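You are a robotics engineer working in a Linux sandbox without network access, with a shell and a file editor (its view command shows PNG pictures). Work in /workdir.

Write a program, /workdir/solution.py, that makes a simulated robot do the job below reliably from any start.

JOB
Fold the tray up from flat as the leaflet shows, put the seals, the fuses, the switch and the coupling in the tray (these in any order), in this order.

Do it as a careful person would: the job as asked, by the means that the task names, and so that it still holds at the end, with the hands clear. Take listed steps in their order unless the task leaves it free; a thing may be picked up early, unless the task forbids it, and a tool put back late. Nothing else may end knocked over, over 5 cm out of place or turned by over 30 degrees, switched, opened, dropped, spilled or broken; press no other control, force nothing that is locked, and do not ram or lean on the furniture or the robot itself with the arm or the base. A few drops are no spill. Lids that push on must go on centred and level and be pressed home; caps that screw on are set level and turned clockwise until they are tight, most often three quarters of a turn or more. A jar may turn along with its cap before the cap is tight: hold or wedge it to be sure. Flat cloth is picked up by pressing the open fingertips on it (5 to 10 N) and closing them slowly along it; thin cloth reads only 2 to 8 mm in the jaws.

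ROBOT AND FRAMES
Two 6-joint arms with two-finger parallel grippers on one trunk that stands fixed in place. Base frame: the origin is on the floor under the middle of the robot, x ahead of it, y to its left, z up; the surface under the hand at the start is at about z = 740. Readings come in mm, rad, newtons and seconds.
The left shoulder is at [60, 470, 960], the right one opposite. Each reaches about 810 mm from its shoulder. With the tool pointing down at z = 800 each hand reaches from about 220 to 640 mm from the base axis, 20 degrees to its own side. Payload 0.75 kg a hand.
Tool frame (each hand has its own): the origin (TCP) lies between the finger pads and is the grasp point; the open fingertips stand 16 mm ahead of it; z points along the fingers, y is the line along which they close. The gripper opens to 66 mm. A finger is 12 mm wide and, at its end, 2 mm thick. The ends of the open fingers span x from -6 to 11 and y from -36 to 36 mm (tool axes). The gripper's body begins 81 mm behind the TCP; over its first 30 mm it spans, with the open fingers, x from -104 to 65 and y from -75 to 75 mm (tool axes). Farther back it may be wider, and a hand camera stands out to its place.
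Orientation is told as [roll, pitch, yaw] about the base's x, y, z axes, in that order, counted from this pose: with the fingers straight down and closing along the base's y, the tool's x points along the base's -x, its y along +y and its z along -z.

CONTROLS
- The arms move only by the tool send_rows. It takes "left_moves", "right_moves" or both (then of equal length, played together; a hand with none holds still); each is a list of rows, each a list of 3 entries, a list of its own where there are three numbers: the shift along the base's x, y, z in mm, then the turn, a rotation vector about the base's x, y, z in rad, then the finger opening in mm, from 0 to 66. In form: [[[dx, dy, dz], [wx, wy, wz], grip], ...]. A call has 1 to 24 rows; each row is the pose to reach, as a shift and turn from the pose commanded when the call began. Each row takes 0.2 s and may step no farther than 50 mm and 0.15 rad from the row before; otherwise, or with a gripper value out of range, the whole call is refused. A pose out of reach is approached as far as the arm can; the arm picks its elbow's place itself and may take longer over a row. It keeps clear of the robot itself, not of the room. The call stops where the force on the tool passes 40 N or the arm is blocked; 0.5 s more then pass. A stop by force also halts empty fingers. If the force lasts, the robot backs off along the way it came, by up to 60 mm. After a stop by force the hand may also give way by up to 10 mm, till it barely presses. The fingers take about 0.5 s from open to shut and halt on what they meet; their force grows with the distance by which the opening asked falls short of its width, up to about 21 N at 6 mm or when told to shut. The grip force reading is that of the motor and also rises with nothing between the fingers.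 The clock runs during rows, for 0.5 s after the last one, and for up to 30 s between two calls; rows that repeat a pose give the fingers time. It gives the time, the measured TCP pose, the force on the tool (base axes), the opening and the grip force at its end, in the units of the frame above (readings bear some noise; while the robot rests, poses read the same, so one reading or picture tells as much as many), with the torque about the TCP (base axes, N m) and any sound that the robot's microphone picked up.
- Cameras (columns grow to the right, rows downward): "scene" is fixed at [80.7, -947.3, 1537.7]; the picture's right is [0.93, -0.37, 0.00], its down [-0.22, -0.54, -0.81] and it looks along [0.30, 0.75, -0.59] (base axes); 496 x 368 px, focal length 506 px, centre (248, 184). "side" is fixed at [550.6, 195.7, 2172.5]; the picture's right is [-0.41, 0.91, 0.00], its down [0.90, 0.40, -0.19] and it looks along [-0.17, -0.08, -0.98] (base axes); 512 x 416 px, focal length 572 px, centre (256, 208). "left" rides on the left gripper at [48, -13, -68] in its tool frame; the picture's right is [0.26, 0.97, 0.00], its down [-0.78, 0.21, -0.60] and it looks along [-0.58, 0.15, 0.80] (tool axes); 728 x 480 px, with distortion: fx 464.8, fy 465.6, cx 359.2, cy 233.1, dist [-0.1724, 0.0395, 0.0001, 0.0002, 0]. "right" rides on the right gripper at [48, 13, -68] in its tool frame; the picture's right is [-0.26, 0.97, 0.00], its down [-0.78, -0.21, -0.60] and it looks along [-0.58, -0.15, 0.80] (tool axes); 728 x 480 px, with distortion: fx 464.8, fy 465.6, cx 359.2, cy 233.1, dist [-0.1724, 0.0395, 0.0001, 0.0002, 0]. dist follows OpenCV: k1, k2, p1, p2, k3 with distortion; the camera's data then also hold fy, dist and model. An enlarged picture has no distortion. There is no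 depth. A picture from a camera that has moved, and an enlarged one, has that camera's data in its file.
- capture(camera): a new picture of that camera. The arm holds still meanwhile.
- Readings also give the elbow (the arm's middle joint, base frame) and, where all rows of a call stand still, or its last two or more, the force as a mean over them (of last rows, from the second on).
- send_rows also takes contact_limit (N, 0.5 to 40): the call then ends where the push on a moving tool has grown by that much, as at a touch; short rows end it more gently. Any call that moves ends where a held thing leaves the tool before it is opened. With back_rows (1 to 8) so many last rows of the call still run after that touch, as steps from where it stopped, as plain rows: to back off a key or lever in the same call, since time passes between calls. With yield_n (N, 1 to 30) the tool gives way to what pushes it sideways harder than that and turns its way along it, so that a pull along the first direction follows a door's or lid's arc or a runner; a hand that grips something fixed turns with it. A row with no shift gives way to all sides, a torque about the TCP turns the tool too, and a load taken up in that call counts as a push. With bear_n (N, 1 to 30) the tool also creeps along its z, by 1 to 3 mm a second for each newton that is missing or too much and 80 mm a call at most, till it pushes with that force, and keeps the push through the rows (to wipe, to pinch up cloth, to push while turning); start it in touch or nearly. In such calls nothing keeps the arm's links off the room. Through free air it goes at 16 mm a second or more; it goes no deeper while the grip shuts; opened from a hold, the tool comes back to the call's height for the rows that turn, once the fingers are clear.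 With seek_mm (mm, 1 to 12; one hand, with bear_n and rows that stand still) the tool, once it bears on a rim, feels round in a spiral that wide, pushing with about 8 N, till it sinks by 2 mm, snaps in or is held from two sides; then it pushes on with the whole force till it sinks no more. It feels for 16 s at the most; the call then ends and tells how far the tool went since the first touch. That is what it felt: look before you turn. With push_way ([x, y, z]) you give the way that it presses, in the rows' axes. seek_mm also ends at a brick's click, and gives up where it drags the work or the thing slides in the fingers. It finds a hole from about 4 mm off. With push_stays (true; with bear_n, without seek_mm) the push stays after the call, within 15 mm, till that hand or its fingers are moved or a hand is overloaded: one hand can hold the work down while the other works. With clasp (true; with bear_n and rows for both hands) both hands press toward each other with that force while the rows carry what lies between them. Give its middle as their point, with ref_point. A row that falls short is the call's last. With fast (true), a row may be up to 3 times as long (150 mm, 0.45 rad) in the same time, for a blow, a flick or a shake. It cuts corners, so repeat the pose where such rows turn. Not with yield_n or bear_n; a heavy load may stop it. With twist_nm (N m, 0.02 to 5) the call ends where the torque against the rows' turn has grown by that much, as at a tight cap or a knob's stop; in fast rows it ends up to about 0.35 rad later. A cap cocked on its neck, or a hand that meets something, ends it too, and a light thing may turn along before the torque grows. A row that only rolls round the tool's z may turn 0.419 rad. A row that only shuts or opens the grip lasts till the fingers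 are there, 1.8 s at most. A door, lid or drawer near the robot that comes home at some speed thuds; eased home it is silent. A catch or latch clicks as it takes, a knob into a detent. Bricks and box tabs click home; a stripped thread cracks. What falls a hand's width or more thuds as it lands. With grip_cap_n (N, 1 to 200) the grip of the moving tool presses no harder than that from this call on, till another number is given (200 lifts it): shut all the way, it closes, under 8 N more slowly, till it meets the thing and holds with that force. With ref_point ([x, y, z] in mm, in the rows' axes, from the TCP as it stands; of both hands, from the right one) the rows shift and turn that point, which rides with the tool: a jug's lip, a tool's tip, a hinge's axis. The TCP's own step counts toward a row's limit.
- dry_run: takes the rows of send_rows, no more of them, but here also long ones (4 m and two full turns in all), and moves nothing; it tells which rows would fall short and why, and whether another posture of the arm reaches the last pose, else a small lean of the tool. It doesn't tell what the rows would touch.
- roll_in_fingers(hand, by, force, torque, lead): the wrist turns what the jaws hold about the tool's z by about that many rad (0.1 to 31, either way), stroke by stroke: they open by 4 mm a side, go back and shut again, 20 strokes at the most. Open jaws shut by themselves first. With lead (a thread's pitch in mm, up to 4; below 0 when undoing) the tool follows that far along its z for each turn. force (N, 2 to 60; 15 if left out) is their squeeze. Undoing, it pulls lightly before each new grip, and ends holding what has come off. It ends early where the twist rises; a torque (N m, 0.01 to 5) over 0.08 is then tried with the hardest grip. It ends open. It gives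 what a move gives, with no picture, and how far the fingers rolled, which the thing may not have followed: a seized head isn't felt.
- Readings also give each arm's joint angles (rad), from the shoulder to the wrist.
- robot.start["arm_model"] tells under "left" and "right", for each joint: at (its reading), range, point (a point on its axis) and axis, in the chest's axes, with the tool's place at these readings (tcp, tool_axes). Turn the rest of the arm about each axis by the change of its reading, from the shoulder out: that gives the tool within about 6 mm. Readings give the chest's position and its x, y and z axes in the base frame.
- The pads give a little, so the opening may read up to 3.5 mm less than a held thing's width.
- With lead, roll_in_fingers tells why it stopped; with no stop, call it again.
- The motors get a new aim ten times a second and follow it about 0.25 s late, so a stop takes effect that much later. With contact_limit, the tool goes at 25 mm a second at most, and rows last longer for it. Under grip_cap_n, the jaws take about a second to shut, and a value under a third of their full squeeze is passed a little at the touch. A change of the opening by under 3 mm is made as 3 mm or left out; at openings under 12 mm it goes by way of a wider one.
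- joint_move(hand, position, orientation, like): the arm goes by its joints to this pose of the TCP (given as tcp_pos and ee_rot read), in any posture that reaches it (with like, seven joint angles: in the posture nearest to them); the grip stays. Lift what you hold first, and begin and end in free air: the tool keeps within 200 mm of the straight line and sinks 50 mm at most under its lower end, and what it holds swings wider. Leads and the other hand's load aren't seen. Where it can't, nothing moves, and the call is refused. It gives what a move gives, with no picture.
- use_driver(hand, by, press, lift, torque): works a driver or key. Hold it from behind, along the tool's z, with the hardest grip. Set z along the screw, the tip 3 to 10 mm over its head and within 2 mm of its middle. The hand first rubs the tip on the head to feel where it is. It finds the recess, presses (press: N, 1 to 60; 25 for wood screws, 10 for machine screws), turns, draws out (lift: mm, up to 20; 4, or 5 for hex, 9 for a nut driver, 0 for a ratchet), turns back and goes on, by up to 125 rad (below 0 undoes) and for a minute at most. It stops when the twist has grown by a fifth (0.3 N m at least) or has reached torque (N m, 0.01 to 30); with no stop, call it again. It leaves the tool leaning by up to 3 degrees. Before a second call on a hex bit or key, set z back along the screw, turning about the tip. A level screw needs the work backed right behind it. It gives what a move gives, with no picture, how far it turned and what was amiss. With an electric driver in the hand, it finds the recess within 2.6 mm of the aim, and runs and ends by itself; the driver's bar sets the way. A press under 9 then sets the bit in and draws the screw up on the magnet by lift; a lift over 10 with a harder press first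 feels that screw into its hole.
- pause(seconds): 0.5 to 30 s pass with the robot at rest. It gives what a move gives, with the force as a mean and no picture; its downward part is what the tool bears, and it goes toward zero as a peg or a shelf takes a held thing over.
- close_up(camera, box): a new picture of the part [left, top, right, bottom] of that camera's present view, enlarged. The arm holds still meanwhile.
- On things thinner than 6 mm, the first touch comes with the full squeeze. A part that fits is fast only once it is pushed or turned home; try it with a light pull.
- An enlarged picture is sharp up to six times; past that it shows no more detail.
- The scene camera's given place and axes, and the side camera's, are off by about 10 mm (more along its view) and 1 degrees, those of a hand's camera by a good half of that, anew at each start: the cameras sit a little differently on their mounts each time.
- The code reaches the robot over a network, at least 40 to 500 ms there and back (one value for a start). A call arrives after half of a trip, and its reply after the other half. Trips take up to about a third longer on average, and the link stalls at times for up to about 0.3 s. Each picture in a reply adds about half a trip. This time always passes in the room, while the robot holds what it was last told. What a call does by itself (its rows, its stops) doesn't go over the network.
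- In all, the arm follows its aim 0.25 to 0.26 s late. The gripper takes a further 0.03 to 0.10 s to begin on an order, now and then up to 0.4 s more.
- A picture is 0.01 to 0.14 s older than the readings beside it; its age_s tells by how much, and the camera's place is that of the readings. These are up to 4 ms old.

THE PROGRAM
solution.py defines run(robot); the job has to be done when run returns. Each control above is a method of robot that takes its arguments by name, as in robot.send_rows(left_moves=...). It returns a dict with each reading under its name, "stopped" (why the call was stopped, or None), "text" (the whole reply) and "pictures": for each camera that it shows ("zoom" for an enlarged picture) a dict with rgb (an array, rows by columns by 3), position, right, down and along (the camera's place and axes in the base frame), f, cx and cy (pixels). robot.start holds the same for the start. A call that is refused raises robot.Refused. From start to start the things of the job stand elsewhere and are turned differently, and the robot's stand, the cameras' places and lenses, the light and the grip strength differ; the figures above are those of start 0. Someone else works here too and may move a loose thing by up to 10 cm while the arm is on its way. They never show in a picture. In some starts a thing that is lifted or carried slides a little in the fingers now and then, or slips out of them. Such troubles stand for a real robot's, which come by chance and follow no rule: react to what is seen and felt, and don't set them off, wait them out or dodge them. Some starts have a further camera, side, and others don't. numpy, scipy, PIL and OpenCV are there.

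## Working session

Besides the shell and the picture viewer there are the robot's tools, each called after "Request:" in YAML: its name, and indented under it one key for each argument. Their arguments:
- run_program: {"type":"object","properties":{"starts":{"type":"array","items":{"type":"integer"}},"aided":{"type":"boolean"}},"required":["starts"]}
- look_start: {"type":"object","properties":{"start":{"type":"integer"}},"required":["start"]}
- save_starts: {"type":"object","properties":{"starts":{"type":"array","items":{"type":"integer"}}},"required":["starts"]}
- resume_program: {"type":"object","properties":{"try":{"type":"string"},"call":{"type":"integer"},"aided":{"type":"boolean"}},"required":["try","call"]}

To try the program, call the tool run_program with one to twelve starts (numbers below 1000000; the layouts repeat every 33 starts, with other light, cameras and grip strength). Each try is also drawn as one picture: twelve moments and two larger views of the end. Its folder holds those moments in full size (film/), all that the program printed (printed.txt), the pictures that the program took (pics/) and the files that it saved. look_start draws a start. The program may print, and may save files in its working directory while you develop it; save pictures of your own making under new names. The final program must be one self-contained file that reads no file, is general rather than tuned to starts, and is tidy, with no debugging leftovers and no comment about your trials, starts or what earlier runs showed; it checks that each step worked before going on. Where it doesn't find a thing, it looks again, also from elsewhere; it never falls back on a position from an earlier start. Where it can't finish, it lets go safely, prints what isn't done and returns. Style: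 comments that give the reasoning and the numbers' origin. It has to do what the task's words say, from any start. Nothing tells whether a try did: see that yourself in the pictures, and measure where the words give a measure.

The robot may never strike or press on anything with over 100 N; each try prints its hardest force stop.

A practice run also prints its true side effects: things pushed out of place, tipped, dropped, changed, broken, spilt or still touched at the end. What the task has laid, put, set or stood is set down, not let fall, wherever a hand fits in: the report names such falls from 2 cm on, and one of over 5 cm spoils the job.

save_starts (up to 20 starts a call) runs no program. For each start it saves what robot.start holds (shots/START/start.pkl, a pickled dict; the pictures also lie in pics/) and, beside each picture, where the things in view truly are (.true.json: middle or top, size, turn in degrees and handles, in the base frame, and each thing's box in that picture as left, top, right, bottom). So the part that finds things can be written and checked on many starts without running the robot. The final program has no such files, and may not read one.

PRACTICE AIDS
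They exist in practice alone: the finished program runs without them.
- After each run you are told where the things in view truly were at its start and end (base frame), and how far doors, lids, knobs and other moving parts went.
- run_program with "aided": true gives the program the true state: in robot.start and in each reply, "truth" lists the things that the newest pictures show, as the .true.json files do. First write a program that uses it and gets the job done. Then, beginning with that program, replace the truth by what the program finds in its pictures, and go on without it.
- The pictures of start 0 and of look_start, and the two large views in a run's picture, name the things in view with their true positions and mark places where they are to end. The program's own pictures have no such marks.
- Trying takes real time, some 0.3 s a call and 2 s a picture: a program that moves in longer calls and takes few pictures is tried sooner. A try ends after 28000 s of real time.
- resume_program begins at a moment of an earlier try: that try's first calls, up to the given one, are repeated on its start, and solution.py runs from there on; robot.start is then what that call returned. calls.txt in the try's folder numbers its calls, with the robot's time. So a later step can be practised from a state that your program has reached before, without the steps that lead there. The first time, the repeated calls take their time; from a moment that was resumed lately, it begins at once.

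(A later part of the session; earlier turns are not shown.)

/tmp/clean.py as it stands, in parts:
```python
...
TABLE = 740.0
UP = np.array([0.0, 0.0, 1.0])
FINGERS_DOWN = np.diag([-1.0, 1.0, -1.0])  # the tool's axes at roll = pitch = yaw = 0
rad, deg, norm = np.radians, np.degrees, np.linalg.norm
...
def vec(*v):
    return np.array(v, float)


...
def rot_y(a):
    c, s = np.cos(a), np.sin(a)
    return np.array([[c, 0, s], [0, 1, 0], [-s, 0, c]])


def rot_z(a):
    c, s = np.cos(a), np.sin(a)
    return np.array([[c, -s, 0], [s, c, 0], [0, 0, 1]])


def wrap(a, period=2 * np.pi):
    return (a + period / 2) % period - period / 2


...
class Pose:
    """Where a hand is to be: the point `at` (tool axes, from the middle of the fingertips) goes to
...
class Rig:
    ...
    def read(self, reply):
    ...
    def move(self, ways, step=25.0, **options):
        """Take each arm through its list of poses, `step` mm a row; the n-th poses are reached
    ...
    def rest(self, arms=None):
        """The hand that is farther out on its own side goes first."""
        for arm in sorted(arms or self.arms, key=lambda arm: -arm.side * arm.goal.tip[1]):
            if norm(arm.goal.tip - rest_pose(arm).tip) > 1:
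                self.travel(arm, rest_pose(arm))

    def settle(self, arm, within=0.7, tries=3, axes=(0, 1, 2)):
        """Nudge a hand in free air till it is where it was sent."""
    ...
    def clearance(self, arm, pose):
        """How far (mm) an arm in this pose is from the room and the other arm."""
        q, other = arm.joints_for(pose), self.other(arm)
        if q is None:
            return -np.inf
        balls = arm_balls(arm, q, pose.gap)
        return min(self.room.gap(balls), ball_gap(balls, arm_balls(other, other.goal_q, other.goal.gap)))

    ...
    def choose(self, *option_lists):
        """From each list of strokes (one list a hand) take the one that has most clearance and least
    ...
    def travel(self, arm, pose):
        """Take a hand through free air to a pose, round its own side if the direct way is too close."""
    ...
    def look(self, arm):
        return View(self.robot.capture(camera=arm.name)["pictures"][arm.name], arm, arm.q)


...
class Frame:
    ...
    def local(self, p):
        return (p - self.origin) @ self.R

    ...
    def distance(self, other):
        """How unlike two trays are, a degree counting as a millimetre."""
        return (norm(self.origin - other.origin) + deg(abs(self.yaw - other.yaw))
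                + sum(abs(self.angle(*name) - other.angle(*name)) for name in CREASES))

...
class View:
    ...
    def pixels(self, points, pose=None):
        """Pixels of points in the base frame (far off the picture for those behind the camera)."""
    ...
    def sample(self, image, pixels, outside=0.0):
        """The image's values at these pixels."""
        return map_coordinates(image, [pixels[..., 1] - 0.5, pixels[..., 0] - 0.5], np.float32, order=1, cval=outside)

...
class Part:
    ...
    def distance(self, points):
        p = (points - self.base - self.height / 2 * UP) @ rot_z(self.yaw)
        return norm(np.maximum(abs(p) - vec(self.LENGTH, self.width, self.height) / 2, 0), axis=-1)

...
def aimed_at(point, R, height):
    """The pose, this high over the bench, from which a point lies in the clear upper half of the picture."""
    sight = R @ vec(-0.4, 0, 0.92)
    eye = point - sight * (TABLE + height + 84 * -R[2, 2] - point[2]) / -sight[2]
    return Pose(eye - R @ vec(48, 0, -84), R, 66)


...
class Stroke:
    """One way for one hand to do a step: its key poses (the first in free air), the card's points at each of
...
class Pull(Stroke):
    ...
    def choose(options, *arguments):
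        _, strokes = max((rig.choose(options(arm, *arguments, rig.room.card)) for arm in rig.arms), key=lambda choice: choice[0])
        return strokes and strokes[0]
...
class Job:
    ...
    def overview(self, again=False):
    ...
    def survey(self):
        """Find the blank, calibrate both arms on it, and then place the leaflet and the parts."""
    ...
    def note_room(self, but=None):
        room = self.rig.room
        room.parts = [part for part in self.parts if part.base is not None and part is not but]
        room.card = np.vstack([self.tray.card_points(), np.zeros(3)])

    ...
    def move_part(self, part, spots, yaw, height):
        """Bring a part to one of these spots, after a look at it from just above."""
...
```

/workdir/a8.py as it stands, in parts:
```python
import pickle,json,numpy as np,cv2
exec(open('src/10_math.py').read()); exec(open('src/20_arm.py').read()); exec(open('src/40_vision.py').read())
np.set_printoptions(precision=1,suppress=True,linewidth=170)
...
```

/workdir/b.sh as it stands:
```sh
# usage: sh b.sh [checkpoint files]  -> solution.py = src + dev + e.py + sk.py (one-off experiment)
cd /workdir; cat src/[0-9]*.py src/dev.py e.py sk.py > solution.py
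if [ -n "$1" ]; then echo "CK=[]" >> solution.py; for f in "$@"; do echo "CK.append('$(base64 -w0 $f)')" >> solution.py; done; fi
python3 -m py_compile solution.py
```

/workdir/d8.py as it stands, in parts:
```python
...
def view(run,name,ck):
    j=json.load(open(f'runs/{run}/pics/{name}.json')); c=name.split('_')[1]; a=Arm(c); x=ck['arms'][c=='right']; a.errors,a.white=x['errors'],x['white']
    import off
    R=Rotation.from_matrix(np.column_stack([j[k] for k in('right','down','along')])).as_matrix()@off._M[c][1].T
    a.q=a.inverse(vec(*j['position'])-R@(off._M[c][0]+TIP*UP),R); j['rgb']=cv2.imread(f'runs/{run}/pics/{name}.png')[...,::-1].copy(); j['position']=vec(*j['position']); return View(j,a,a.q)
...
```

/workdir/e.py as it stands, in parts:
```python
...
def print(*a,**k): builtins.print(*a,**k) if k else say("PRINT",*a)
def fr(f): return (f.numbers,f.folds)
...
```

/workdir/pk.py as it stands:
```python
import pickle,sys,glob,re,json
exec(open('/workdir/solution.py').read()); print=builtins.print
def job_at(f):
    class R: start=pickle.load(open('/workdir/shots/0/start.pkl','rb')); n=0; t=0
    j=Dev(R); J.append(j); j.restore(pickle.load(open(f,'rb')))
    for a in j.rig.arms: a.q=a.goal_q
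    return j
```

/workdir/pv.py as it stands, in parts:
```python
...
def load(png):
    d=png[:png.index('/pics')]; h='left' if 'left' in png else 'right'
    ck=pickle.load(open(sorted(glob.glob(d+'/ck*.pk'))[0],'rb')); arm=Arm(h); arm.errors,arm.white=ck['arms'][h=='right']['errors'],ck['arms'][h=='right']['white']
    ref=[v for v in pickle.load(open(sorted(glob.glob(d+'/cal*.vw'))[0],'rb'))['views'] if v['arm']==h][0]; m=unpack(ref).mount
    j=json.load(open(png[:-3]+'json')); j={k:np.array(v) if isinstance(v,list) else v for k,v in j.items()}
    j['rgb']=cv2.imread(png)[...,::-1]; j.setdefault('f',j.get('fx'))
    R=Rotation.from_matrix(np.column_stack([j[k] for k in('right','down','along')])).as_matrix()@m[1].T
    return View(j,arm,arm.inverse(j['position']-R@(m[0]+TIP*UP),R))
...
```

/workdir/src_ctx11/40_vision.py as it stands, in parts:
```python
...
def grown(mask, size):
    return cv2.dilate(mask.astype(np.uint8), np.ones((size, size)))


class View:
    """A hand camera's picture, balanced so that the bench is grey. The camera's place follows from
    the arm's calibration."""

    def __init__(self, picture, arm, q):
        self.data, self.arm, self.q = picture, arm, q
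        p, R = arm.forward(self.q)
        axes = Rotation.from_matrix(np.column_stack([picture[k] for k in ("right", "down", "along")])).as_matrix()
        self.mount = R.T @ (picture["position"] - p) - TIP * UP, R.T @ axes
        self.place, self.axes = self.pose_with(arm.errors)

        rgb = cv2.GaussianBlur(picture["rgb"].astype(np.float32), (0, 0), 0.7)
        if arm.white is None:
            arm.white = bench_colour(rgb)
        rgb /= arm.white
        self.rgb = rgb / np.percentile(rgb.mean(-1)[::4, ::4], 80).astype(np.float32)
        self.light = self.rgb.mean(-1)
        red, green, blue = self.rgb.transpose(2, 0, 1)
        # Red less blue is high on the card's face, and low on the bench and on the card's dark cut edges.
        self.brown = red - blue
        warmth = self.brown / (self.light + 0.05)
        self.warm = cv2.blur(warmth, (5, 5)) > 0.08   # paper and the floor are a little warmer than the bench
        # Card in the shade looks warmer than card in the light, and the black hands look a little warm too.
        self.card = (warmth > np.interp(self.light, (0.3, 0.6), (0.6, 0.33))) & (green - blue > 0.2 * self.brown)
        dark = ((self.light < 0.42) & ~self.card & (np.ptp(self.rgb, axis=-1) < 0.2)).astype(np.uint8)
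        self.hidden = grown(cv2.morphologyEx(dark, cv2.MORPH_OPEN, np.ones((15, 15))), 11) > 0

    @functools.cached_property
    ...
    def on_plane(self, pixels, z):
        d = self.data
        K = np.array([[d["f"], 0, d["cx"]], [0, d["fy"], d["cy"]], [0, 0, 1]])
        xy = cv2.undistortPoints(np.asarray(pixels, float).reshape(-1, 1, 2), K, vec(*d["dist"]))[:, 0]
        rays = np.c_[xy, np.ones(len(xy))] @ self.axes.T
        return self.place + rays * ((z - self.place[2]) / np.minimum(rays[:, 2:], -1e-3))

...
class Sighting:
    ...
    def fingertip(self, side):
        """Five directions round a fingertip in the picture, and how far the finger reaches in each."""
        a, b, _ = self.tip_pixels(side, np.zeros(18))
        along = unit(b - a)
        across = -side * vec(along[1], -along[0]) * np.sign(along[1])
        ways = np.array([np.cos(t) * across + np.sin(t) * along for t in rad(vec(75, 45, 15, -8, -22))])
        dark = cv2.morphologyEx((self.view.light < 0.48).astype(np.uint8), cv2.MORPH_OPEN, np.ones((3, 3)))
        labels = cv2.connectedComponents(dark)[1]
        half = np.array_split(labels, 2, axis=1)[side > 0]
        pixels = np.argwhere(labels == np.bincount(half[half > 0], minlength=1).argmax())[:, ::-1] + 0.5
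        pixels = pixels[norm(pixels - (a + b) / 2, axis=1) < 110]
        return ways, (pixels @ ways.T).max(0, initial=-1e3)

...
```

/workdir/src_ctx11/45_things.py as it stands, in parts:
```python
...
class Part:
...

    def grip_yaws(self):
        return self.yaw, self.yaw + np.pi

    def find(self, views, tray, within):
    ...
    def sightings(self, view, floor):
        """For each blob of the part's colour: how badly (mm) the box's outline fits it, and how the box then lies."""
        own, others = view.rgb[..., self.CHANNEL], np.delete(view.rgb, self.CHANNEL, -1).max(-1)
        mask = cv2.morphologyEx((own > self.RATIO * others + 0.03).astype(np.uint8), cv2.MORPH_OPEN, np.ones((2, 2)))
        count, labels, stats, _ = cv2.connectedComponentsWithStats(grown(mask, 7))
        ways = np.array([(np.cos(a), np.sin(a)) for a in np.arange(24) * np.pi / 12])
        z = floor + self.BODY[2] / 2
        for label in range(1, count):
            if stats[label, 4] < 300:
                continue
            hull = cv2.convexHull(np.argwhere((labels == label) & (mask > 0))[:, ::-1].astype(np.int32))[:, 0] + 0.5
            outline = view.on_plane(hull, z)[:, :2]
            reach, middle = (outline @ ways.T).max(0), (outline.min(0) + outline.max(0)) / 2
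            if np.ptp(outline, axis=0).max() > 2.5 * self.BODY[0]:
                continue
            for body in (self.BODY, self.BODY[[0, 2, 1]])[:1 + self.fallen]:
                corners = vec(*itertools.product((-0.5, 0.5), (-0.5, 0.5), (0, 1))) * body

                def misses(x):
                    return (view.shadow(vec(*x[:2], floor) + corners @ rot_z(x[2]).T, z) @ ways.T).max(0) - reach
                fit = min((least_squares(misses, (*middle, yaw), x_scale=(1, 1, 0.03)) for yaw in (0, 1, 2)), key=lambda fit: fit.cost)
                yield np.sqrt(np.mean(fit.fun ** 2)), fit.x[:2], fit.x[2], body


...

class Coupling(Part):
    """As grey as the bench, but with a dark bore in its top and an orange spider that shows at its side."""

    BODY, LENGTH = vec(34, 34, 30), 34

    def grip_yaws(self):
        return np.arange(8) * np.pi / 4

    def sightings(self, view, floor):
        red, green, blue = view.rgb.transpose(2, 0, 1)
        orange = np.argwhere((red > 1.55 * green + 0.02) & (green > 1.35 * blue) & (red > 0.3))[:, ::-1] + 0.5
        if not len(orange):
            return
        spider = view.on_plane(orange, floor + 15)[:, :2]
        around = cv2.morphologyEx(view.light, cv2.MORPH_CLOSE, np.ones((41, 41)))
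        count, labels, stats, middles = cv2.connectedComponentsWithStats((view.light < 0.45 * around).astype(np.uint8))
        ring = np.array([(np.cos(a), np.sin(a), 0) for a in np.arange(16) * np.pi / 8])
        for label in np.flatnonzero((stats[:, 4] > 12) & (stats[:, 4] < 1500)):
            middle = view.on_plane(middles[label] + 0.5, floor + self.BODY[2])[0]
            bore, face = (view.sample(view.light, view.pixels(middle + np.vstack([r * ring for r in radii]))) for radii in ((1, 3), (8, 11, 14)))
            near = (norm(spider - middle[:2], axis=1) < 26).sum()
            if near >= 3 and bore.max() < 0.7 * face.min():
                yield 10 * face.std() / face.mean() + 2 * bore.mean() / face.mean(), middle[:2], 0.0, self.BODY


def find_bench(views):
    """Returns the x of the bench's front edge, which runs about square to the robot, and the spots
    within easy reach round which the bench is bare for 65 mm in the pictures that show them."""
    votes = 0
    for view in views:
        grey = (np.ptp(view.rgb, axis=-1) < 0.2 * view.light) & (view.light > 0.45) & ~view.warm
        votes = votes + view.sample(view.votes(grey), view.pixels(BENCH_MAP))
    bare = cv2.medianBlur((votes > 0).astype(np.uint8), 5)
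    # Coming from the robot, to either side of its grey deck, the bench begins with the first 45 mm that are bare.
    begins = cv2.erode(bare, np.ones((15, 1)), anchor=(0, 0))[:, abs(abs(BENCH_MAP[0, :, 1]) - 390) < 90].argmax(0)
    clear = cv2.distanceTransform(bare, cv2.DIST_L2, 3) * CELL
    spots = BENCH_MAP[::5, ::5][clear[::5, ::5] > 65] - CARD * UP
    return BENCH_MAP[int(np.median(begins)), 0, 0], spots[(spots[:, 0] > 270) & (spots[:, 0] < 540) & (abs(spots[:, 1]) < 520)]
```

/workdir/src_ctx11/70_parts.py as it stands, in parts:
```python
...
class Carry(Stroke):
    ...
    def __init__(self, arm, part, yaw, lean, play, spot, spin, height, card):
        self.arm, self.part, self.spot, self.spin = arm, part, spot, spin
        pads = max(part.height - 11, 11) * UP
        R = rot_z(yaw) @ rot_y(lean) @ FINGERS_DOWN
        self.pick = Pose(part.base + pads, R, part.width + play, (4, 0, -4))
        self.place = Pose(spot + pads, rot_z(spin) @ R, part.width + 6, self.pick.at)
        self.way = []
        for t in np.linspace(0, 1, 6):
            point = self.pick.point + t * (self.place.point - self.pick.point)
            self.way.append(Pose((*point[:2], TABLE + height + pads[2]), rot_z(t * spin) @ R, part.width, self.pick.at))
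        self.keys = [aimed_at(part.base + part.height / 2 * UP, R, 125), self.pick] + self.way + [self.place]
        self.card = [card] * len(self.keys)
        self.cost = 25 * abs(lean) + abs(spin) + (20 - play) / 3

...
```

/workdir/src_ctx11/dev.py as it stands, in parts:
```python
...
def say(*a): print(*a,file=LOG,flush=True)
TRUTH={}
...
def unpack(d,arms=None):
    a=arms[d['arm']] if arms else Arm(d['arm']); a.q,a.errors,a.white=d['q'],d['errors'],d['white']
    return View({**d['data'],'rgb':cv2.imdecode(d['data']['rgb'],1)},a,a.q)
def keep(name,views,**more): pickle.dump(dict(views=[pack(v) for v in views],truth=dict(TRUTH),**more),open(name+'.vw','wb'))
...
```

```bash
cd /workdir && cat pv.py; cat mont.py; ls runs/080_start88/pics | head -50; grep -n "move coupling" runs/080_start88/log.txt
```

```text
import pickle,sys,glob,re,json
exec(open('/workdir/solution.py').read()); print=builtins.print
def load(png):
    d=png[:png.index('/pics')]; h='left' if 'left' in png else 'right'
    ck=pickle.load(open(sorted(glob.glob(d+'/ck*.pk'))[0],'rb')); arm=Arm(h); arm.errors,arm.white=ck['arms'][h=='right']['errors'],ck['arms'][h=='right']['white']
    ref=[v for v in pickle.load(open(sorted(glob.glob(d+'/cal*.vw'))[0],'rb'))['views'] if v['arm']==h][0]; m=unpack(ref).mount
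    j=json.load(open(png[:-3]+'json')); j={k:np.array(v) if isinstance(v,list) else v for k,v in j.items()}
    j['rgb']=cv2.imread(png)[...,::-1]; j.setdefault('f',j.get('fx'))
    R=Rotation.from_matrix(np.column_stack([j[k] for k in('right','down','along')])).as_matrix()@m[1].T
    return View(j,arm,arm.inverse(j['position']-R@(m[0]+TIP*UP),R))
if __name__=='__main__':
    for f in sys.argv[2:]:
        v=load(f); p={'sw':Switch,'se':Seals,'fu':Fuses,'co':Coupling}[sys.argv[1]]('x')
        print(f,[(round(m,1),mid,round(deg(y)%180)) for m,mid,y,b in p.sightings(v,TABLE)])
import sys,cv2,numpy as np,glob
# usage: mont.py cols width file...
c=int(sys.argv[1]);w=int(sys.argv[2]);fs=sys.argv[3:]
ims=[]
for f in fs:
    im=cv2.imread(f); h=int(im.shape[0]*w/im.shape[1]); im=cv2.resize(im,(w,h),interpolation=cv2.INTER_AREA)
    im=(255*(im/255.)**0.75).astype(np.uint8)
    cv2.putText(im,f.split('/')[-1][:-4],(3,14),0,0.5,(0,255,255),1); ims.append(im)
H=max(i.shape[0] for i in ims);r=(len(ims)+c-1)//c
W=np.zeros((H*r,w*c,3),np.uint8)
for k,im in enumerate(ims): W[(k//c)*H:(k//c)*H+im.shape[0],(k%c)*w:(k%c+1)*w]=im
cv2.imwrite('/workdir/my/a.png',W)
000_left.json
000_left.png
000_right.json
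000_right.png
000_scene.json
000_scene.png
000_side.json
000_side.png
005_left.json
005_left.png
006_right.json
006_right.png
008_left.json
008_left.png
009_right.json
009_right.png
012_left.json
012_left.png
013_right.json
013_right.png
015_left.json
015_left.png
016_right.json
016_right.png
023_left.json
023_left.png
025_left.json
025_left.png
028_left.json
028_left.png
032_right.json
032_right.png
034_right.json
034_right.png
037_right.json
037_right.png
040_right.json
040_right.png
042_right.json
042_right.png
046_left.json
046_left.png
049_left.json
049_left.png
054_left.json
054_left.png
077_left.json
077_left.png
098_right.json
098_right.png
52:516 move coupling [ 535. -239.  740.] -> [361. -50. 743.]
```

```bash
cd /workdir && ls runs/080_start88/pics/*.png | tail -8; ls runs/080_start87/pics/*.png | tail -8; python3 mont.py 2 640 $(ls runs/080_start88/pics/*.png | tail -4)
```

```text
runs/080_start88/pics/554_left.png
runs/080_start88/pics/555_right.png
runs/080_start88/pics/558_right.png
runs/080_start88/pics/572_left.png
runs/080_start88/pics/573_right.png
runs/080_start88/pics/576_right.png
runs/080_start88/pics/590_left.png
runs/080_start88/pics/591_right.png
runs/080_start87/pics/546_left.png
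runs/080_start87/pics/547_right.png
runs/080_start87/pics/551_right.png
runs/080_start87/pics/570_left.png
runs/080_start87/pics/571_right.png
runs/080_start87/pics/574_right.png
runs/080_start87/pics/591_left.png
runs/080_start87/pics/592_right.png
```

View /workdir/my/a.png

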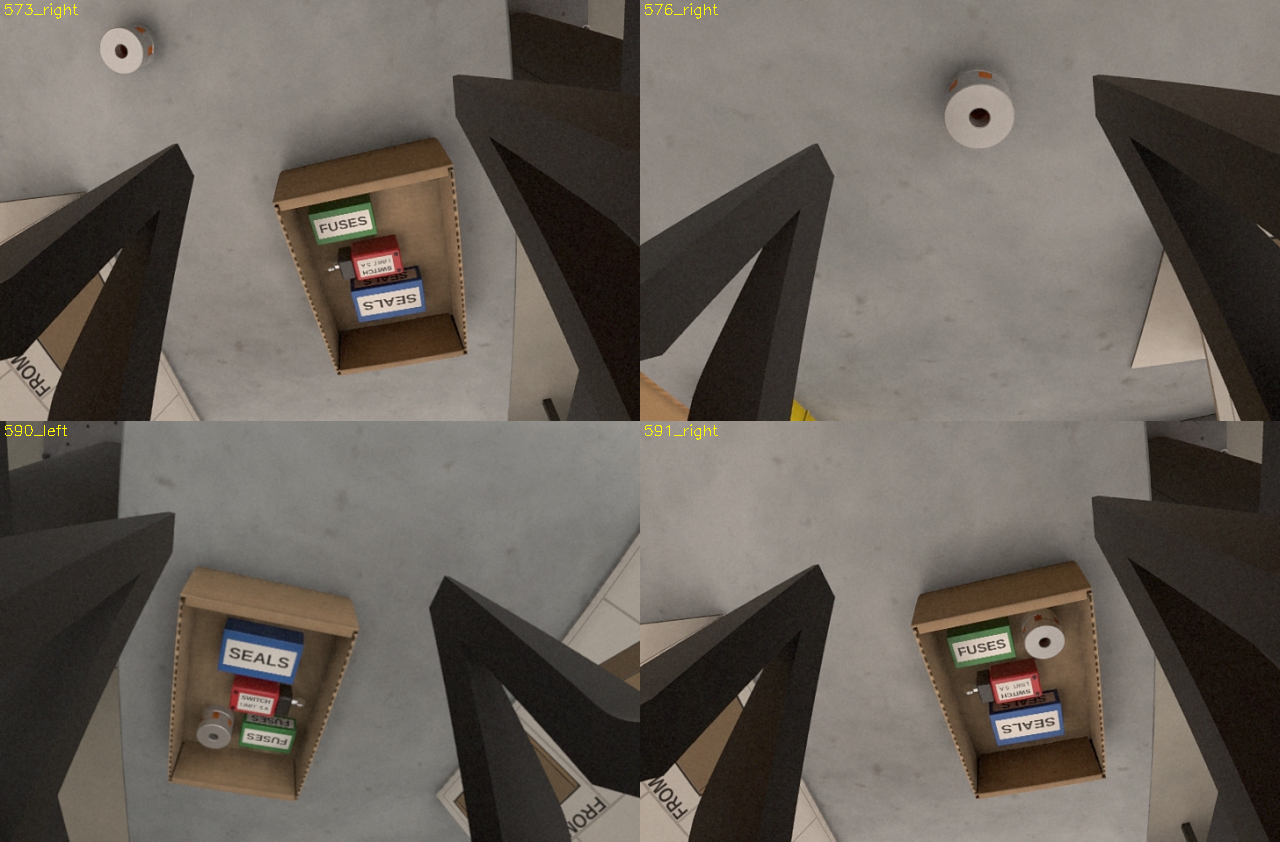

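```bash
cd /workdir && cat > sk.py <<'E'

def setup(job):
    def do():
        job.survey(); rig=job.rig; part=job.parts[3]; arm=rig.right; n=0
        job.note_room(but=part)
        spots=[s for s in job.bench if s[1]<-250 and all(o.distance(s)>70 for o in job.parts if o is not part) and abs(job.tray.local(s)[1])>290]
        job.move_part(part,sorted(spots,key=lambda s:norm(s[:2]-(400,-380)))[:24:3],0,45); rig.rest()
        job.note_room(but=part)
        opts=[]
        for yaw in np.arange(16)*np.pi/8:
            s=Stroke(); s.arm=arm; s.yaw=yaw
            P=lambda lean,z,gap,yaw=yaw:Pose(part.base+z*UP,rot_z(yaw)@rot_y(lean)@FINGERS_DOWN,gap,(4,0,-4))
            s.P=P; s.keys=[P(.6,90,56),P(.6,17,56),P(0,50,34),P(-.6,27,56),P(-.6,90,56)]; opts.append(s)
        sc,(s,)=rig.choose(opts); P=s.P; say('lay',sc,deg(s.yaw))
        rig.travel(arm,s.keys[0]); rig.move({arm:P(.6,40,56)}); rig.settle(arm,1); rig.move({arm:P(.6,17,56)},5); rig.move({arm:[P(.6,17,0)]*7},grip_cap_n=15)
        rig.move({arm:[P(.6,50,0),P(0,50,0),P(-.6,50,0)]},16); rig.move({arm:P(-.6,26,0)},5); rig.move({arm:[P(-.6,26,56)]*4+[P(-.6,100,56)]},10)
        rig.rest()
        for again in (False,True): keep('lie_ov%d'%again,Job.overview(job,again))
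        c=vec(*TRUTH['coupling']['centre']); say(TRUTH['coupling'])
        vs=[]
        for yaw in np.arange(8)*np.pi/4:
            for lean in (0,.3*(-1)**int(yaw*2)):
                p=aimed_at(c,rot_z(yaw)@rot_y(lean)@FINGERS_DOWN,125)
                if rig.clearance(arm,p)>10: rig.travel(arm,p); vs.append(rig.look(arm))
        keep('lie_close',vs,tray=fr(job.tray)); say(TRUTH['coupling']); rig.rest()
    job.do=do
E
sh b.sh
```

```text
(no output)
```

Request:
run_program:
  starts: [88,91,93]
  aided: true

```text
start 88: the program ran to its end; ended at 250 s after 129 calls; force stops 0; side effects: none; picture: runs/081_start88/film.png
truly, at the start (base frame, mm): tray middle [473.0, 38.0, 741.0], turned -86.0 degrees; seals middle [316.0, 250.0, 751.0], turned -49.0 degrees; tray inside top [477.0, 38.0, 743.0], turned -86.0 degrees; fuses middle [444.0, -245.0, 750.0], turned -130.0 degrees; switch middle [500.0, 326.0, 752.0], turned 60.0 degrees; coupling middle [532.0, -247.0, 755.0], turned -116.0 degrees; tray right front ear middle [391.0, -103.0, 741.0], turned to 0.0 degrees (shut 90.0, open 0.0); tray front wall middle [380.0, 31.0, 741.0], turned to 0.0 degrees (shut 90.0, open 0.0); tray right outer wall middle [482.0, -97.0, 741.0], turned to 0.0 degrees (shut 90.0, open 0.0); tray left front ear middle [371.0, 165.0, 741.0], turned to 0.0 degrees (shut 90.0, open 0.0); tray right wall top middle [485.0, -127.0, 741.0], turned to 0.0 degrees (shut 90.0, open 0.0); tray right inner wall middle [487.0, -156.0, 741.0], turned to 0.0 degrees (shut 90.0, open 0.0); tray left outer wall middle [463.0, 172.0, 741.0], turned to 0.0 degrees (shut 90.0, open 0.0); tray left wall top middle [460.0, 202.0, 741.0], turned to 0.0 degrees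 (shut 90.0, open 0.0); tray left inner wall middle [458.0, 231.0, 741.0], turned to 0.0 degrees (shut 90.0, open 0.0); tray right back ear middle [574.0, -90.0, 741.0], turned to 0.0 degrees (shut 90.0, open 0.0)
truly, at the end (base frame, mm): tray middle [473.0, 38.0, 741.0], turned -86.0 degrees; seals middle [316.0, 250.0, 751.0], turned -49.0 degrees; tray inside top [477.0, 38.0, 743.0], turned -86.0 degrees; fuses middle [444.0, -245.0, 750.0], turned -130.0 degrees; switch middle [500.0, 326.0, 752.0], turned 60.0 degrees; coupling middle [395.0, -392.0, 757.0], turned -45.0 degrees; tray left front ear middle [371.0, 165.0, 741.0], turned to 0.0 degrees (shut 90.0, open 0.0); tray left inner wall middle [458.0, 231.0, 741.0], turned to 0.0 degrees (shut 90.0, open 0.0); tray left wall top middle [460.0, 202.0, 741.0], turned to 0.0 degrees (shut 90.0, open 0.0); tray left outer wall middle [463.0, 172.0, 741.0], turned to 0.0 degrees (shut 90.0, open 0.0); tray right front ear middle [391.0, -103.0, 741.0], turned to 0.0 degrees (shut 90.0, open 0.0); tray right inner wall middle [487.0, -156.0, 741.0], turned to 0.0 degrees (shut 90.0, open 0.0); tray right wall top middle [485.0, -127.0, 741.0], turned to 0.0 degrees (shut 90.0, open 0.0); tray left back ear middle [554.0, 179.0, 741.0], turned to 0.0 degrees (shut 90.0, open 0.0); tray right outer wall middle [482.0, -97.0, 741.0], turned to 0.0 degrees (shut 90.0, open 0.0); tray front wall middle [380.0, 31.0, 741.0], turned to 0.0 degrees (shut 90.0, open 0.0)
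truly, parts that move: tray right front ear turns from 90 (shut) to 0 (open) degrees: 0 at the start, 0 to 0 on the way, 0 at the end; tray front wall turns from 90 (shut) to 0 (open) degrees: 0 at the start, 0 to 0 on the way, 0 at the end; tray right outer wall turns from 90 (shut) to 0 (open) degrees: 0 at the start, 0 to 0 on the way, 0 at the end; tray left front ear turns from 90 (shut) to 0 (open) degrees: 0 at the start, 0 to 0 on the way, 0 at the end; tray right wall top turns from 90 (shut) to 0 (open) degrees: 0 at the start, 0 to 0 on the way, 0 at the end; tray right inner wall turns from 90 (shut) to 0 (open) degrees: 0 at the start, 0 to 0 on the way, 0 at the end; tray left outer wall turns from 90 (shut) to 0 (open) degrees: 0 at the start, 0 to 0 on the way, 0 at the end; tray left wall top turns from 90 (shut) to 0 (open) degrees: 0 at the start, 0 to 0 on the way, 0 at the end

start 91: the program ran to its end; ended at 219 s after 130 calls; force stops 0; side effects: none; picture: runs/081_start91/film.png
truly, at the start (base frame, mm): tray middle [398.0, 55.0, 741.0], turned -106.0 degrees; seals middle [264.0, 330.0, 751.0], turned -76.0 degrees; tray inside top [402.0, 53.0, 743.0], turned -106.0 degrees; fuses middle [340.0, -246.0, 750.0], turned -32.0 degrees; switch middle [429.0, 322.0, 752.0], turned 118.0 degrees; coupling middle [473.0, -167.0, 755.0], turned -84.0 degrees; tray right wall top middle [351.0, -104.0, 741.0], turned to 0.0 degrees (shut 90.0, open 0.0); tray right inner wall middle [343.0, -132.0, 741.0], turned to 0.0 degrees (shut 90.0, open 0.0); tray right outer wall middle [360.0, -75.0, 741.0], turned to 0.0 degrees (shut 90.0, open 0.0); tray right front ear middle [272.0, -49.0, 741.0], turned to 0.0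 degrees (shut 90.0, open 0.0); tray right back ear middle [448.0, -100.0, 741.0], turned to 0.0 degrees (shut 90.0, open 0.0); tray front wall middle [308.0, 81.0, 741.0], turned to 0.0 degrees (shut 90.0, open 0.0); tray left inner wall middle [453.0, 241.0, 741.0], turned to 0.0 degrees (shut 90.0, open 0.0); tray left wall top middle [444.0, 213.0, 741.0], turned to 0.0 degrees (shut 90.0, open 0.0); tray left front ear middle [348.0, 210.0, 741.0], turned to 0.0 degrees (shut 90.0, open 0.0); tray left outer wall middle [436.0, 184.0, 741.0], turned to 0.0 degrees (shut 90.0, open 0.0)
truly, at the end (base frame, mm): tray middle [398.0, 55.0, 741.0], turned -106.0 degrees; seals middle [264.0, 330.0, 751.0], turned -76.0 degrees; tray inside top [402.0, 53.0, 743.0], turned -106.0 degrees; fuses middle [340.0, -246.0, 750.0], turned -32.0 degrees; switch middle [429.0, 322.0, 752.0], turned 118.0 degrees; coupling middle [396.0, -382.0, 757.0], turned -46.0 degrees; tray left front ear middle [348.0, 210.0, 741.0], turned to 0.0 degrees (shut 90.0, open 0.0); tray left inner wall middle [453.0, 241.0, 741.0], turned to 0.0 degrees (shut 90.0, open 0.0); tray left wall top middle [444.0, 213.0, 741.0], turned to 0.0 degrees (shut 90.0, open 0.0); tray left outer wall middle [436.0, 184.0, 741.0], turned to 0.0 degrees (shut 90.0, open 0.0); tray right inner wall middle [343.0, -132.0, 741.0], turned to 0.0 degrees (shut 90.0, open 0.0); tray right wall top middle [351.0, -104.0, 741.0], turned to 0.0 degrees (shut 90.0, open 0.0); tray front wall middle [308.0, 81.0, 741.0], turned to 0.0 degrees (shut 90.0, open 0.0); tray right outer wall middle [360.0, -75.0, 741.0], turned to 0.0 degrees (shut 90.0, open 0.0); tray right back ear middle [448.0, -100.0, 741.0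], turned to 0.0 degrees (shut 90.0, open 0.0); tray left back ear middle [524.0, 158.0, 741.0], turned to 0.0 degrees (shut 90.0, open 0.0)
truly, parts that move: tray right wall top turns from 90 (shut) to 0 (open) degrees: 0 at the start, 0 to 0 on the way, 0 at the end; tray right inner wall turns from 90 (shut) to 0 (open) degrees: 0 at the start, 0 to 0 on the way, 0 at the end; tray right outer wall turns from 90 (shut) to 0 (open) degrees: 0 at the start, 0 to 0 on the way, 0 at the end; tray right front ear turns from 90 (shut) to 0 (open) degrees: 0 at the start, 0 to 0 on the way, 0 at the end; tray right back ear turns from 90 (shut) to 0 (open) degrees: 0 at the start, 0 to 0 on the way, 0 at the end; tray front wall turns from 90 (shut) to 0 (open) degrees: 0 at the start, 0 to 0 on the way, 0 at the end; tray left inner wall turns from 90 (shut) to 0 (open) degrees: 0 at the start, 0 to 0 on the way, 0 at the end; tray left wall top turns from 90 (shut) to 0 (open) degrees: 0 at the start, 0 to 0 on the way, 0 at the end

start 93: the program ran to its end; ended at 229 s after 127 calls; force stops 0; side effects: none; picture: runs/081_start93/film.png
truly, at the start (base frame, mm): tray middle [374.0, -93.0, 741.0], turned -72.0 degrees; seals middle [400.0, 212.0, 751.0], turned 117.0 degrees; tray inside top [378.0, -92.0, 743.0], turned -72.0 degrees; fuses middle [523.0, -390.0, 750.0], turned -135.0 degrees; switch middle [543.0, 74.0, 752.0], turned -80.0 degrees; coupling middle [328.0, -324.0, 755.0], turned 129.0 degrees; tray left wall top middle [323.0, 63.0, 741.0], turned to 0.0 degrees (shut 90.0, open 0.0); tray left inner wall middle [314.0, 91.0, 741.0], turned to 0.0 degrees (shut 90.0, open 0.0); tray left outer wall middle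 [332.0, 35.0, 741.0], turned to 0.0 degrees (shut 90.0, open 0.0); tray left back ear middle [419.0, 63.0, 741.0], turned to 0.0 degrees (shut 90.0, open 0.0); tray left front ear middle [245.0, 6.0, 741.0], turned to 0.0 degrees (shut 90.0, open 0.0); tray right inner wall middle [434.0, -278.0, 741.0], turned to 0.0 degrees (shut 90.0, open 0.0); tray right wall top middle [425.0, -250.0, 741.0], turned to 0.0 degrees (shut 90.0, open 0.0); tray right front ear middle [328.0, -250.0, 741.0], turned to 0.0 degrees (shut 90.0, open 0.0); tray right outer wall middle [416.0, -222.0, 741.0], turned to 0.0 degrees (shut 90.0, open 0.0); tray back wall middle [462.0, -64.0, 741.0], turned to 0.0 degrees (shut 90.0, open 0.0)
truly, at the end (base frame, mm): tray middle [374.0, -93.0, 741.0], turned -72.0 degrees; seals middle [400.0, 212.0, 751.0], turned 117.0 degrees; tray inside top [378.0, -92.0, 743.0], turned -72.0 degrees; fuses middle [523.0, -390.0, 750.0], turned -135.0 degrees; switch middle [543.0, 74.0, 752.0], turned -80.0 degrees; coupling middle [397.0, -400.0, 757.0], turned 137.0 degrees; tray right front ear middle [328.0, -250.0, 741.0], turned to 0.0 degrees (shut 90.0, open 0.0); tray right inner wall middle [434.0, -278.0, 741.0], turned to 0.0 degrees (shut 90.0, open 0.0); tray right wall top middle [425.0, -250.0, 741.0], turned to 0.0 degrees (shut 90.0, open 0.0); tray right outer wall middle [416.0, -222.0, 741.0], turned to 0.0 degrees (shut 90.0, open 0.0); tray front wall middle [285.0, -122.0, 741.0], turned to 0.0 degrees (shut 90.0, open 0.0); tray left inner wall middle [314.0, 91.0, 741.0], turned to 0.0 degrees (shut 90.0, open 0.0); tray right back ear middle [503.0, -193.0, 741.0], turned to 0.0 degrees (shut 90.0, open 0.0); tray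 left wall top middle [323.0, 63.0, 741.0], turned to 0.0 degrees (shut 90.0, open 0.0); tray left back ear middle [419.0, 63.0, 741.0], turned to 0.0 degrees (shut 90.0, open 0.0); tray left outer wall middle [332.0, 35.0, 741.0], turned to 0.0 degrees (shut 90.0, open 0.0)
truly, parts that move: tray left wall top turns from 90 (shut) to 0 (open) degrees: 0 at the start, 0 to 0 on the way, 0 at the end; tray left inner wall turns from 90 (shut) to 0 (open) degrees: 0 at the start, 0 to 0 on the way, 0 at the end; tray left outer wall turns from 90 (shut) to 0 (open) degrees: 0 at the start, 0 to 0 on the way, 0 at the end; tray left back ear turns from 90 (shut) to 0 (open) degrees: 0 at the start, 0 to 0 on the way, 0 at the end; tray left front ear turns from 90 (shut) to 0 (open) degrees: 0 at the start, 0 to 0 on the way, 0 at the end; tray right inner wall turns from 90 (shut) to 0 (open) degrees: 0 at the start, 0 to 0 on the way, 0 at the end; tray right wall top turns from 90 (shut) to 0 (open) degrees: 0 at the start, 0 to 0 on the way, 0 at the end; tray right front ear turns from 90 (shut) to 0 (open) degrees: 0 at the start, 0 to 0 on the way, 0 at the end
```

```bash
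cd /workdir && rm -f /tmp/x && : > sk.py && sh b.sh && cat > h2.py <<'E'
exec(open('/workdir/pk.py').read())
rows=[]
for st in (88,91,93):
    d='runs/081_start%d/'%st; c=vec(*pickle.load(open(d+'lie_close.vw','rb'))['truth']['coupling']['centre'])
    tiles=[]
    for f in ('lie_ov0','lie_ov1','lie_close'):
        for v in pickle.load(open(d+f+'.vw','rb'))['views'][::1 if 'ov' in f else 2]:
            v=unpack(v); u=v.pixels(c)
            if 0<u[0]<728 and 0<u[1]<480 and v.sample(v.free,u[None])[0]>.5:
                h=int(465*45/norm(v.place-c)); im=np.pad(v.data['rgb'],((150,150),(150,150),(0,0))); x,y=(u+150).astype(int)
                tiles.append(cv2.resize(im[y-h:y+h,x-h:x+h,::-1],(150,150),interpolation=cv2.INTER_CUBIC))
    tiles=(tiles+[np.zeros((150,150,3),np.uint8)]*9)[:9]; rows.append(np.hstack(tiles))
cv2.imwrite('my/a.png',np.vstack(rows))
E
python3 h2.py; grep -h "lay\|coupling" runs/081_start*/log.txt | cut -c1-300
```

```text
39 move coupling [ 536. -240.  740.] -> [ 405. -375.  740.]
lay 20.0 45.0
{'name': 'coupling', 'centre': [395.0, -392.0, 757.0], 'size': [34.0, 34.0, 30.0], 'yaw': -45.0, 'tilt': 90, 'foot_top_z': [738.0, 776.0]}
{'name': 'coupling', 'centre': [395.0, -392.0, 757.0], 'size': [34.0, 34.0, 30.0], 'yaw': -45.0, 'tilt': 90, 'foot_top_z': [738.0, 776.0]}
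undone ['fold the tray', 'put the switch in the tray', 'put the seals in the tray', 'put the fuses in the tray', 'put the coupling in the tray'] calls 129 t 250 real 254
41 move coupling [ 473. -166.  740.] -> [ 405. -375.  740.]
lay 20.0 45.0
{'name': 'coupling', 'centre': [396.0, -382.0, 757.0], 'size': [34.0, 34.0, 30.0], 'yaw': -46.0, 'tilt': 90, 'foot_top_z': [734.0, 780.0]}
{'name': 'coupling', 'centre': [396.0, -382.0, 757.0], 'size': [34.0, 34.0, 30.0], 'yaw': -46.0, 'tilt': 90, 'foot_top_z': [734.0, 780.0]}
undone ['fold the tray', 'put the switch in the tray', 'put the seals in the tray', 'put the fuses in the tray', 'put the coupling in the tray'] calls 130 t 219 real 235
40 move coupling [ 332. -325.  740.] -> [ 405. -390.  740.]
lay 20.0 45.0
{'name': 'coupling', 'centre': [397.0, -400.0, 757.0], 'size': [34.0, 34.0, 30.0], 'yaw': 137.0, 'tilt': 90, 'foot_top_z': [736.0, 778.0]}
{'name': 'coupling', 'centre': [397.0, -400.0, 757.0], 'size': [34.0, 34.0, 30.0], 'yaw': 137.0, 'tilt': 90, 'foot_top_z': [736.0, 778.0]}
undone ['fold the tray', 'put the switch in the tray', 'put the seals in the tray', 'put the fuses in the tray', 'put the coupling in the tray'] calls 127 t 229 real 243
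```

View /workdir/my/a.png

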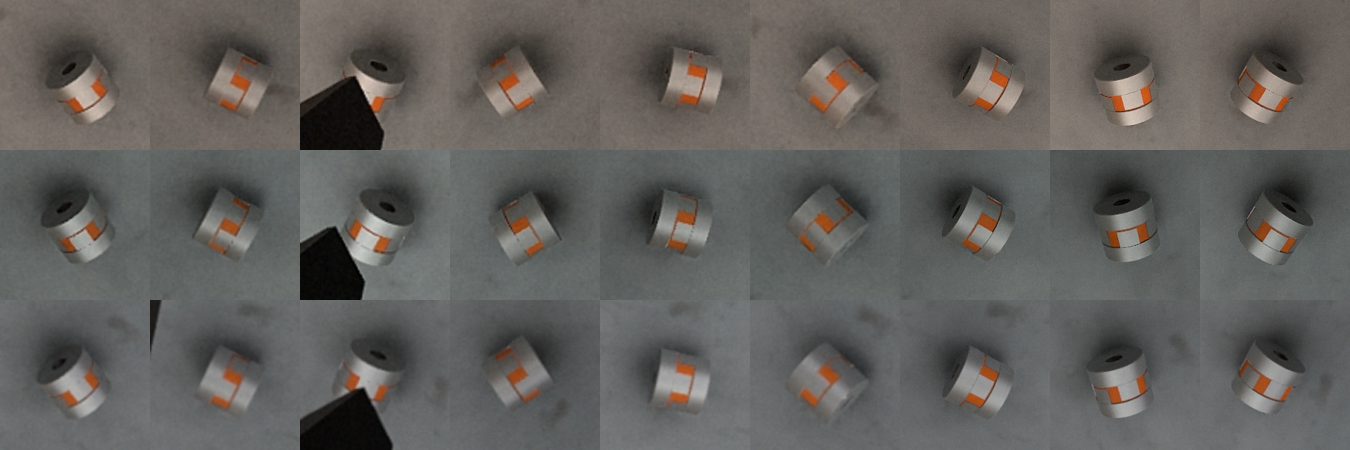

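```bash
cd /workdir && cat ed.py && python3 - <<'E'
p='src/45_things.py'; s=open(p).read()
a=s.index('class Coupling(Part):'); b=s.index('def find_bench')
s=s[:a]+'''class Coupling(Part):
    """As grey as the bench, but with a dark bore in its top and an orange spider that shows at its side."""

    BODY, ON_ITS_SIDE, LENGTH = vec(34, 34, 30), vec(30, 34, 34), 34

    @property
    def upright(self):
        return self.height == self.BODY[2]

    def grip_height(self):
        return super().grip_height() if self.upright else 15   # the fingertips have to get under its axis

    def grip_yaws(self):
        return np.arange(8) * np.pi / 4 if self.upright else super().grip_yaws()

    def sightings(self, view, floor):
        red, green, blue = view.rgb.transpose(2, 0, 1)
        orange = (red > 1.55 * green + 0.02) & (green > 1.35 * blue) & (red > 0.3)
        if orange.any():
            yield from self.bores(view, floor, view.on_plane(pixels_of(orange), floor + 15)[:, :2])
        if self.fallen:
            yield from self.bands(view, floor, opened(orange, 3))

    def bores(self, view, floor, spider):
        """Upright, it shows a dark spot in an evenly lit face, close to the spider."""
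        around = cv2.morphologyEx(view.light, cv2.MORPH_CLOSE, np.ones((41, 41)))
        _, _, stats, middles = cv2.connectedComponentsWithStats((view.light < 0.45 * around).astype(np.uint8))
        ring = np.array([(np.cos(a), np.sin(a), 0) for a in np.arange(16) * np.pi / 8])
        for label in np.flatnonzero((stats[:, 4] > 12) & (stats[:, 4] < 1500)):
            middle = view.on_plane(middles[label] + 0.5, floor + self.BODY[2])[0]
            bore, face = (view.sample(view.light, view.pixels(middle + np.vstack([r * ring for r in radii])))
                          for radii in ((1, 3), (8, 11, 14)))
            near = (norm(spider - middle[:2], axis=1) < 26).sum()
            if near >= 3 and bore.max() < 0.7 * face.min():
                yield 10 * face.std() / face.mean() + 2 * bore.mean() / face.mean(), middle[:2], 0.0, self.BODY

    def bands(self, view, floor, patches):
        """On its side, it shows two or three of the spider's patches in a band across its back, about 29 mm up."""
        count, labels = cv2.connectedComponents(grown(patches, 31))
        for label in range(1, count):
            band = view.on_plane(pixels_of((labels == label) & patches), floor + 29)[:, :2]
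            axes = np.linalg.eigh(np.cov(band.T))[1]
            low, high = (band @ axes).min(0), (band @ axes).max(0)
            breadth, length = high - low
            if 5 < breadth < 16 and 18 < length < 42:
                yield 2 + breadth / length, axes @ (low + high) / 2, np.arctan2(axes[1, 0], axes[0, 0]), self.ON_ITS_SIDE


'''+s[b:]
s=s.replace('''    def grip_yaws(self):
        return self.yaw, self.yaw + np.pi
''','''    def grip_height(self):
        return max(self.height - 11, 11)

    def grip_yaws(self):
        return self.yaw, self.yaw + np.pi
''')
s=s.replace("mask = cv2.morphologyEx((own > self.RATIO * others + 0.03).astype(np.uint8), cv2.MORPH_OPEN, np.ones((2, 2)))","mask = opened(own > self.RATIO * others + 0.03, 2)")
s=s.replace("hull = cv2.convexHull(np.argwhere((labels == label) & (mask > 0))[:, ::-1].astype(np.int32))[:, 0] + 0.5","hull = cv2.convexHull(pixels_of((labels == label) & mask).astype(np.float32))[:, 0]")
open(p,'w').write(s)
p='src/40_vision.py'; s=open(p).read()
s=s.replace('''    return cv2.dilate(mask.astype(np.uint8), np.ones((size, size)))
''','''    return cv2.dilate(mask.astype(np.uint8), np.ones((size, size)))


def opened(mask, size):
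    """The mask less what is thinner than so many pixels."""
    return cv2.morphologyEx(mask.astype(np.uint8), cv2.MORPH_OPEN, np.ones((size, size))) > 0


def pixels_of(mask):
    return np.argwhere(mask)[:, ::-1] + 0.5
''')
s=s.replace('''        dark = ((self.light < 0.42) & ~self.card & (np.ptp(self.rgb, axis=-1) < 0.2)).astype(np.uint8)
        self.hidden = grown(cv2.morphologyEx(dark, cv2.MORPH_OPEN, np.ones((15, 15))), 11) > 0
''','''        dark = (self.light < 0.42) & ~self.card & (np.ptp(self.rgb, axis=-1) < 0.2)
        self.hidden = grown(opened(dark, 15), 11) > 0
''')
s=s.replace('''        dark = cv2.morphologyEx((self.view.light < 0.48).astype(np.uint8), cv2.MORPH_OPEN, np.ones((3, 3)))
        labels = cv2.connectedComponents(dark)[1]
''','''        labels = cv2.connectedComponents(opened(self.view.light < 0.48, 3).astype(np.uint8))[1]
''')
s=s.replace("pixels = np.argwhere(labels == np.bincount(half[half > 0], minlength=1).argmax())[:, ::-1] + 0.5","pixels = pixels_of(labels == np.bincount(half[half > 0], minlength=1).argmax())")
open(p,'w').write(s)
p='src/70_parts.py'; s=open(p).read()
s=s.replace("pads = max(part.height - 11, 11) * UP","pads = part.grip_height() * UP")
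open(p,'w').write(s)
E
sh b.sh; cat > h3.py <<'E'
exec(open('/workdir/pk.py').read())
p=Coupling('c'); p.fallen=True
for st in (88,91,93):
    d='runs/081_start%d/'%st; T=pickle.load(open(d+'lie_close.vw','rb'))['truth']['coupling']; c=vec(*T['centre'])
    print(st,re.findall('gauge.*',open(d+'log.txt').read()))
    for f in ('lie_ov0','lie_ov1','lie_close'):
        out=[]
        for v in pickle.load(open(d+f+'.vw','rb'))['views']:
            v=unpack(v)
            for m,mid,y,b in p.sightings(v,TABLE):
                if m<6: out.append('%s%.1f(%.0f %.0f %.0f°)'%('L' if b[2]>32 else 'U',m,*(mid-c[:2]),deg(wrap(y-rad(T['yaw']+90),np.pi))))
        print('  ',f,' '.join(out))
E
python3 h3.py
```

```text
def sub(f,*pairs):
    f=f if f.startswith('/') else '/workdir/src/'+f
    s=open(f).read()
    for a,b in zip(pairs[::2],pairs[1::2]):
        assert a in s,(f,a[:70]); s=s.replace(a,b)
    open(f,'w').write(s)
def between(f,a,b,new):
    f=f if f.startswith('/') else '/workdir/src/'+f
    s=open(f).read(); i=s.index(a); j=s.index(b,i) if b else len(s)
    open(f,'w').write(s[:i]+new+s[j:])
88 ['gauge [0.1 6.7 0. ]']
   lie_ov0 L2.4(7 8 4°) L2.4(5 6 -1°) L2.3(288 -581 -14°) L2.5(5 7 2°)
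   lie_ov1 L2.4(6 7 1°) L2.4(5 7 -0°)
   lie_close L2.5(7 7 4°) L2.5(6 7 1°) L2.5(7 8 4°) L2.5(8 8 9°) L2.5(6 8 4°) L2.4(14 -3 -32°) L2.3(10 3 -2°) L2.5(5 7 2°) L2.4(9 3 4°) L2.5(5 6 1°) L2.5(5 6 -3°) L2.5(4 5 -6°) L2.2(-247 -302 80°) L2.5(6 6 -2°) L2.4(4 5 -5°) L2.4(6 6 1°) L2.5(6 6 1°)
91 ['gauge [ 0.3  0.4 -0. ]']
   lie_ov0 L2.4(1 2 -1°) L2.5(1 2 1°) L2.4(0 2 0°)
   lie_ov1 L2.5(0 2 -0°) L2.5(0 0 -2°)
   lie_close L2.5(-0 2 -1°) L2.5(0 2 -0°) L2.5(1 2 -0°) L2.5(1 3 -0°) L2.5(1 2 -0°) L2.4(5 -4 -17°) L2.3(4 -2 -2°) L2.5(1 2 -0°) L2.4(4 -1 2°) L2.5(1 2 0°) L2.5(0 2 0°) L2.5(-1 1 -1°) L2.5(-0 2 -1°) L2.4(-4 7 -16°) L2.3(-4 6 -2°) L2.5(-0 2 -1°)
93 ['gauge [ 4.4 -0.4 -0. ]']
   lie_ov0 L2.4(3 3 7°) L2.4(2 2 -1°) L2.4(2 3 9°) L2.3(7 -2 1°)
   lie_ov1 L2.4(2 3 2°) L2.4(2 2 -4°)
   lie_close L2.5(3 2 4°) L2.5(2 2 1°) L2.5(3 3 8°) L2.5(3 4 15°) L2.4(7 -2 -5°) L2.4(11 -8 -27°) L2.3(8 -3 -3°) L2.5(2 2 1°) L2.4(7 -2 3°) L2.5(2 2 -1°) L2.5(2 2 -8°) L2.5(2 1 -15°) L2.4(2 2 -6°) L2.4(2 1 -11°) L2.4(2 2 -1°) L2.5(2 2 -1°)
```

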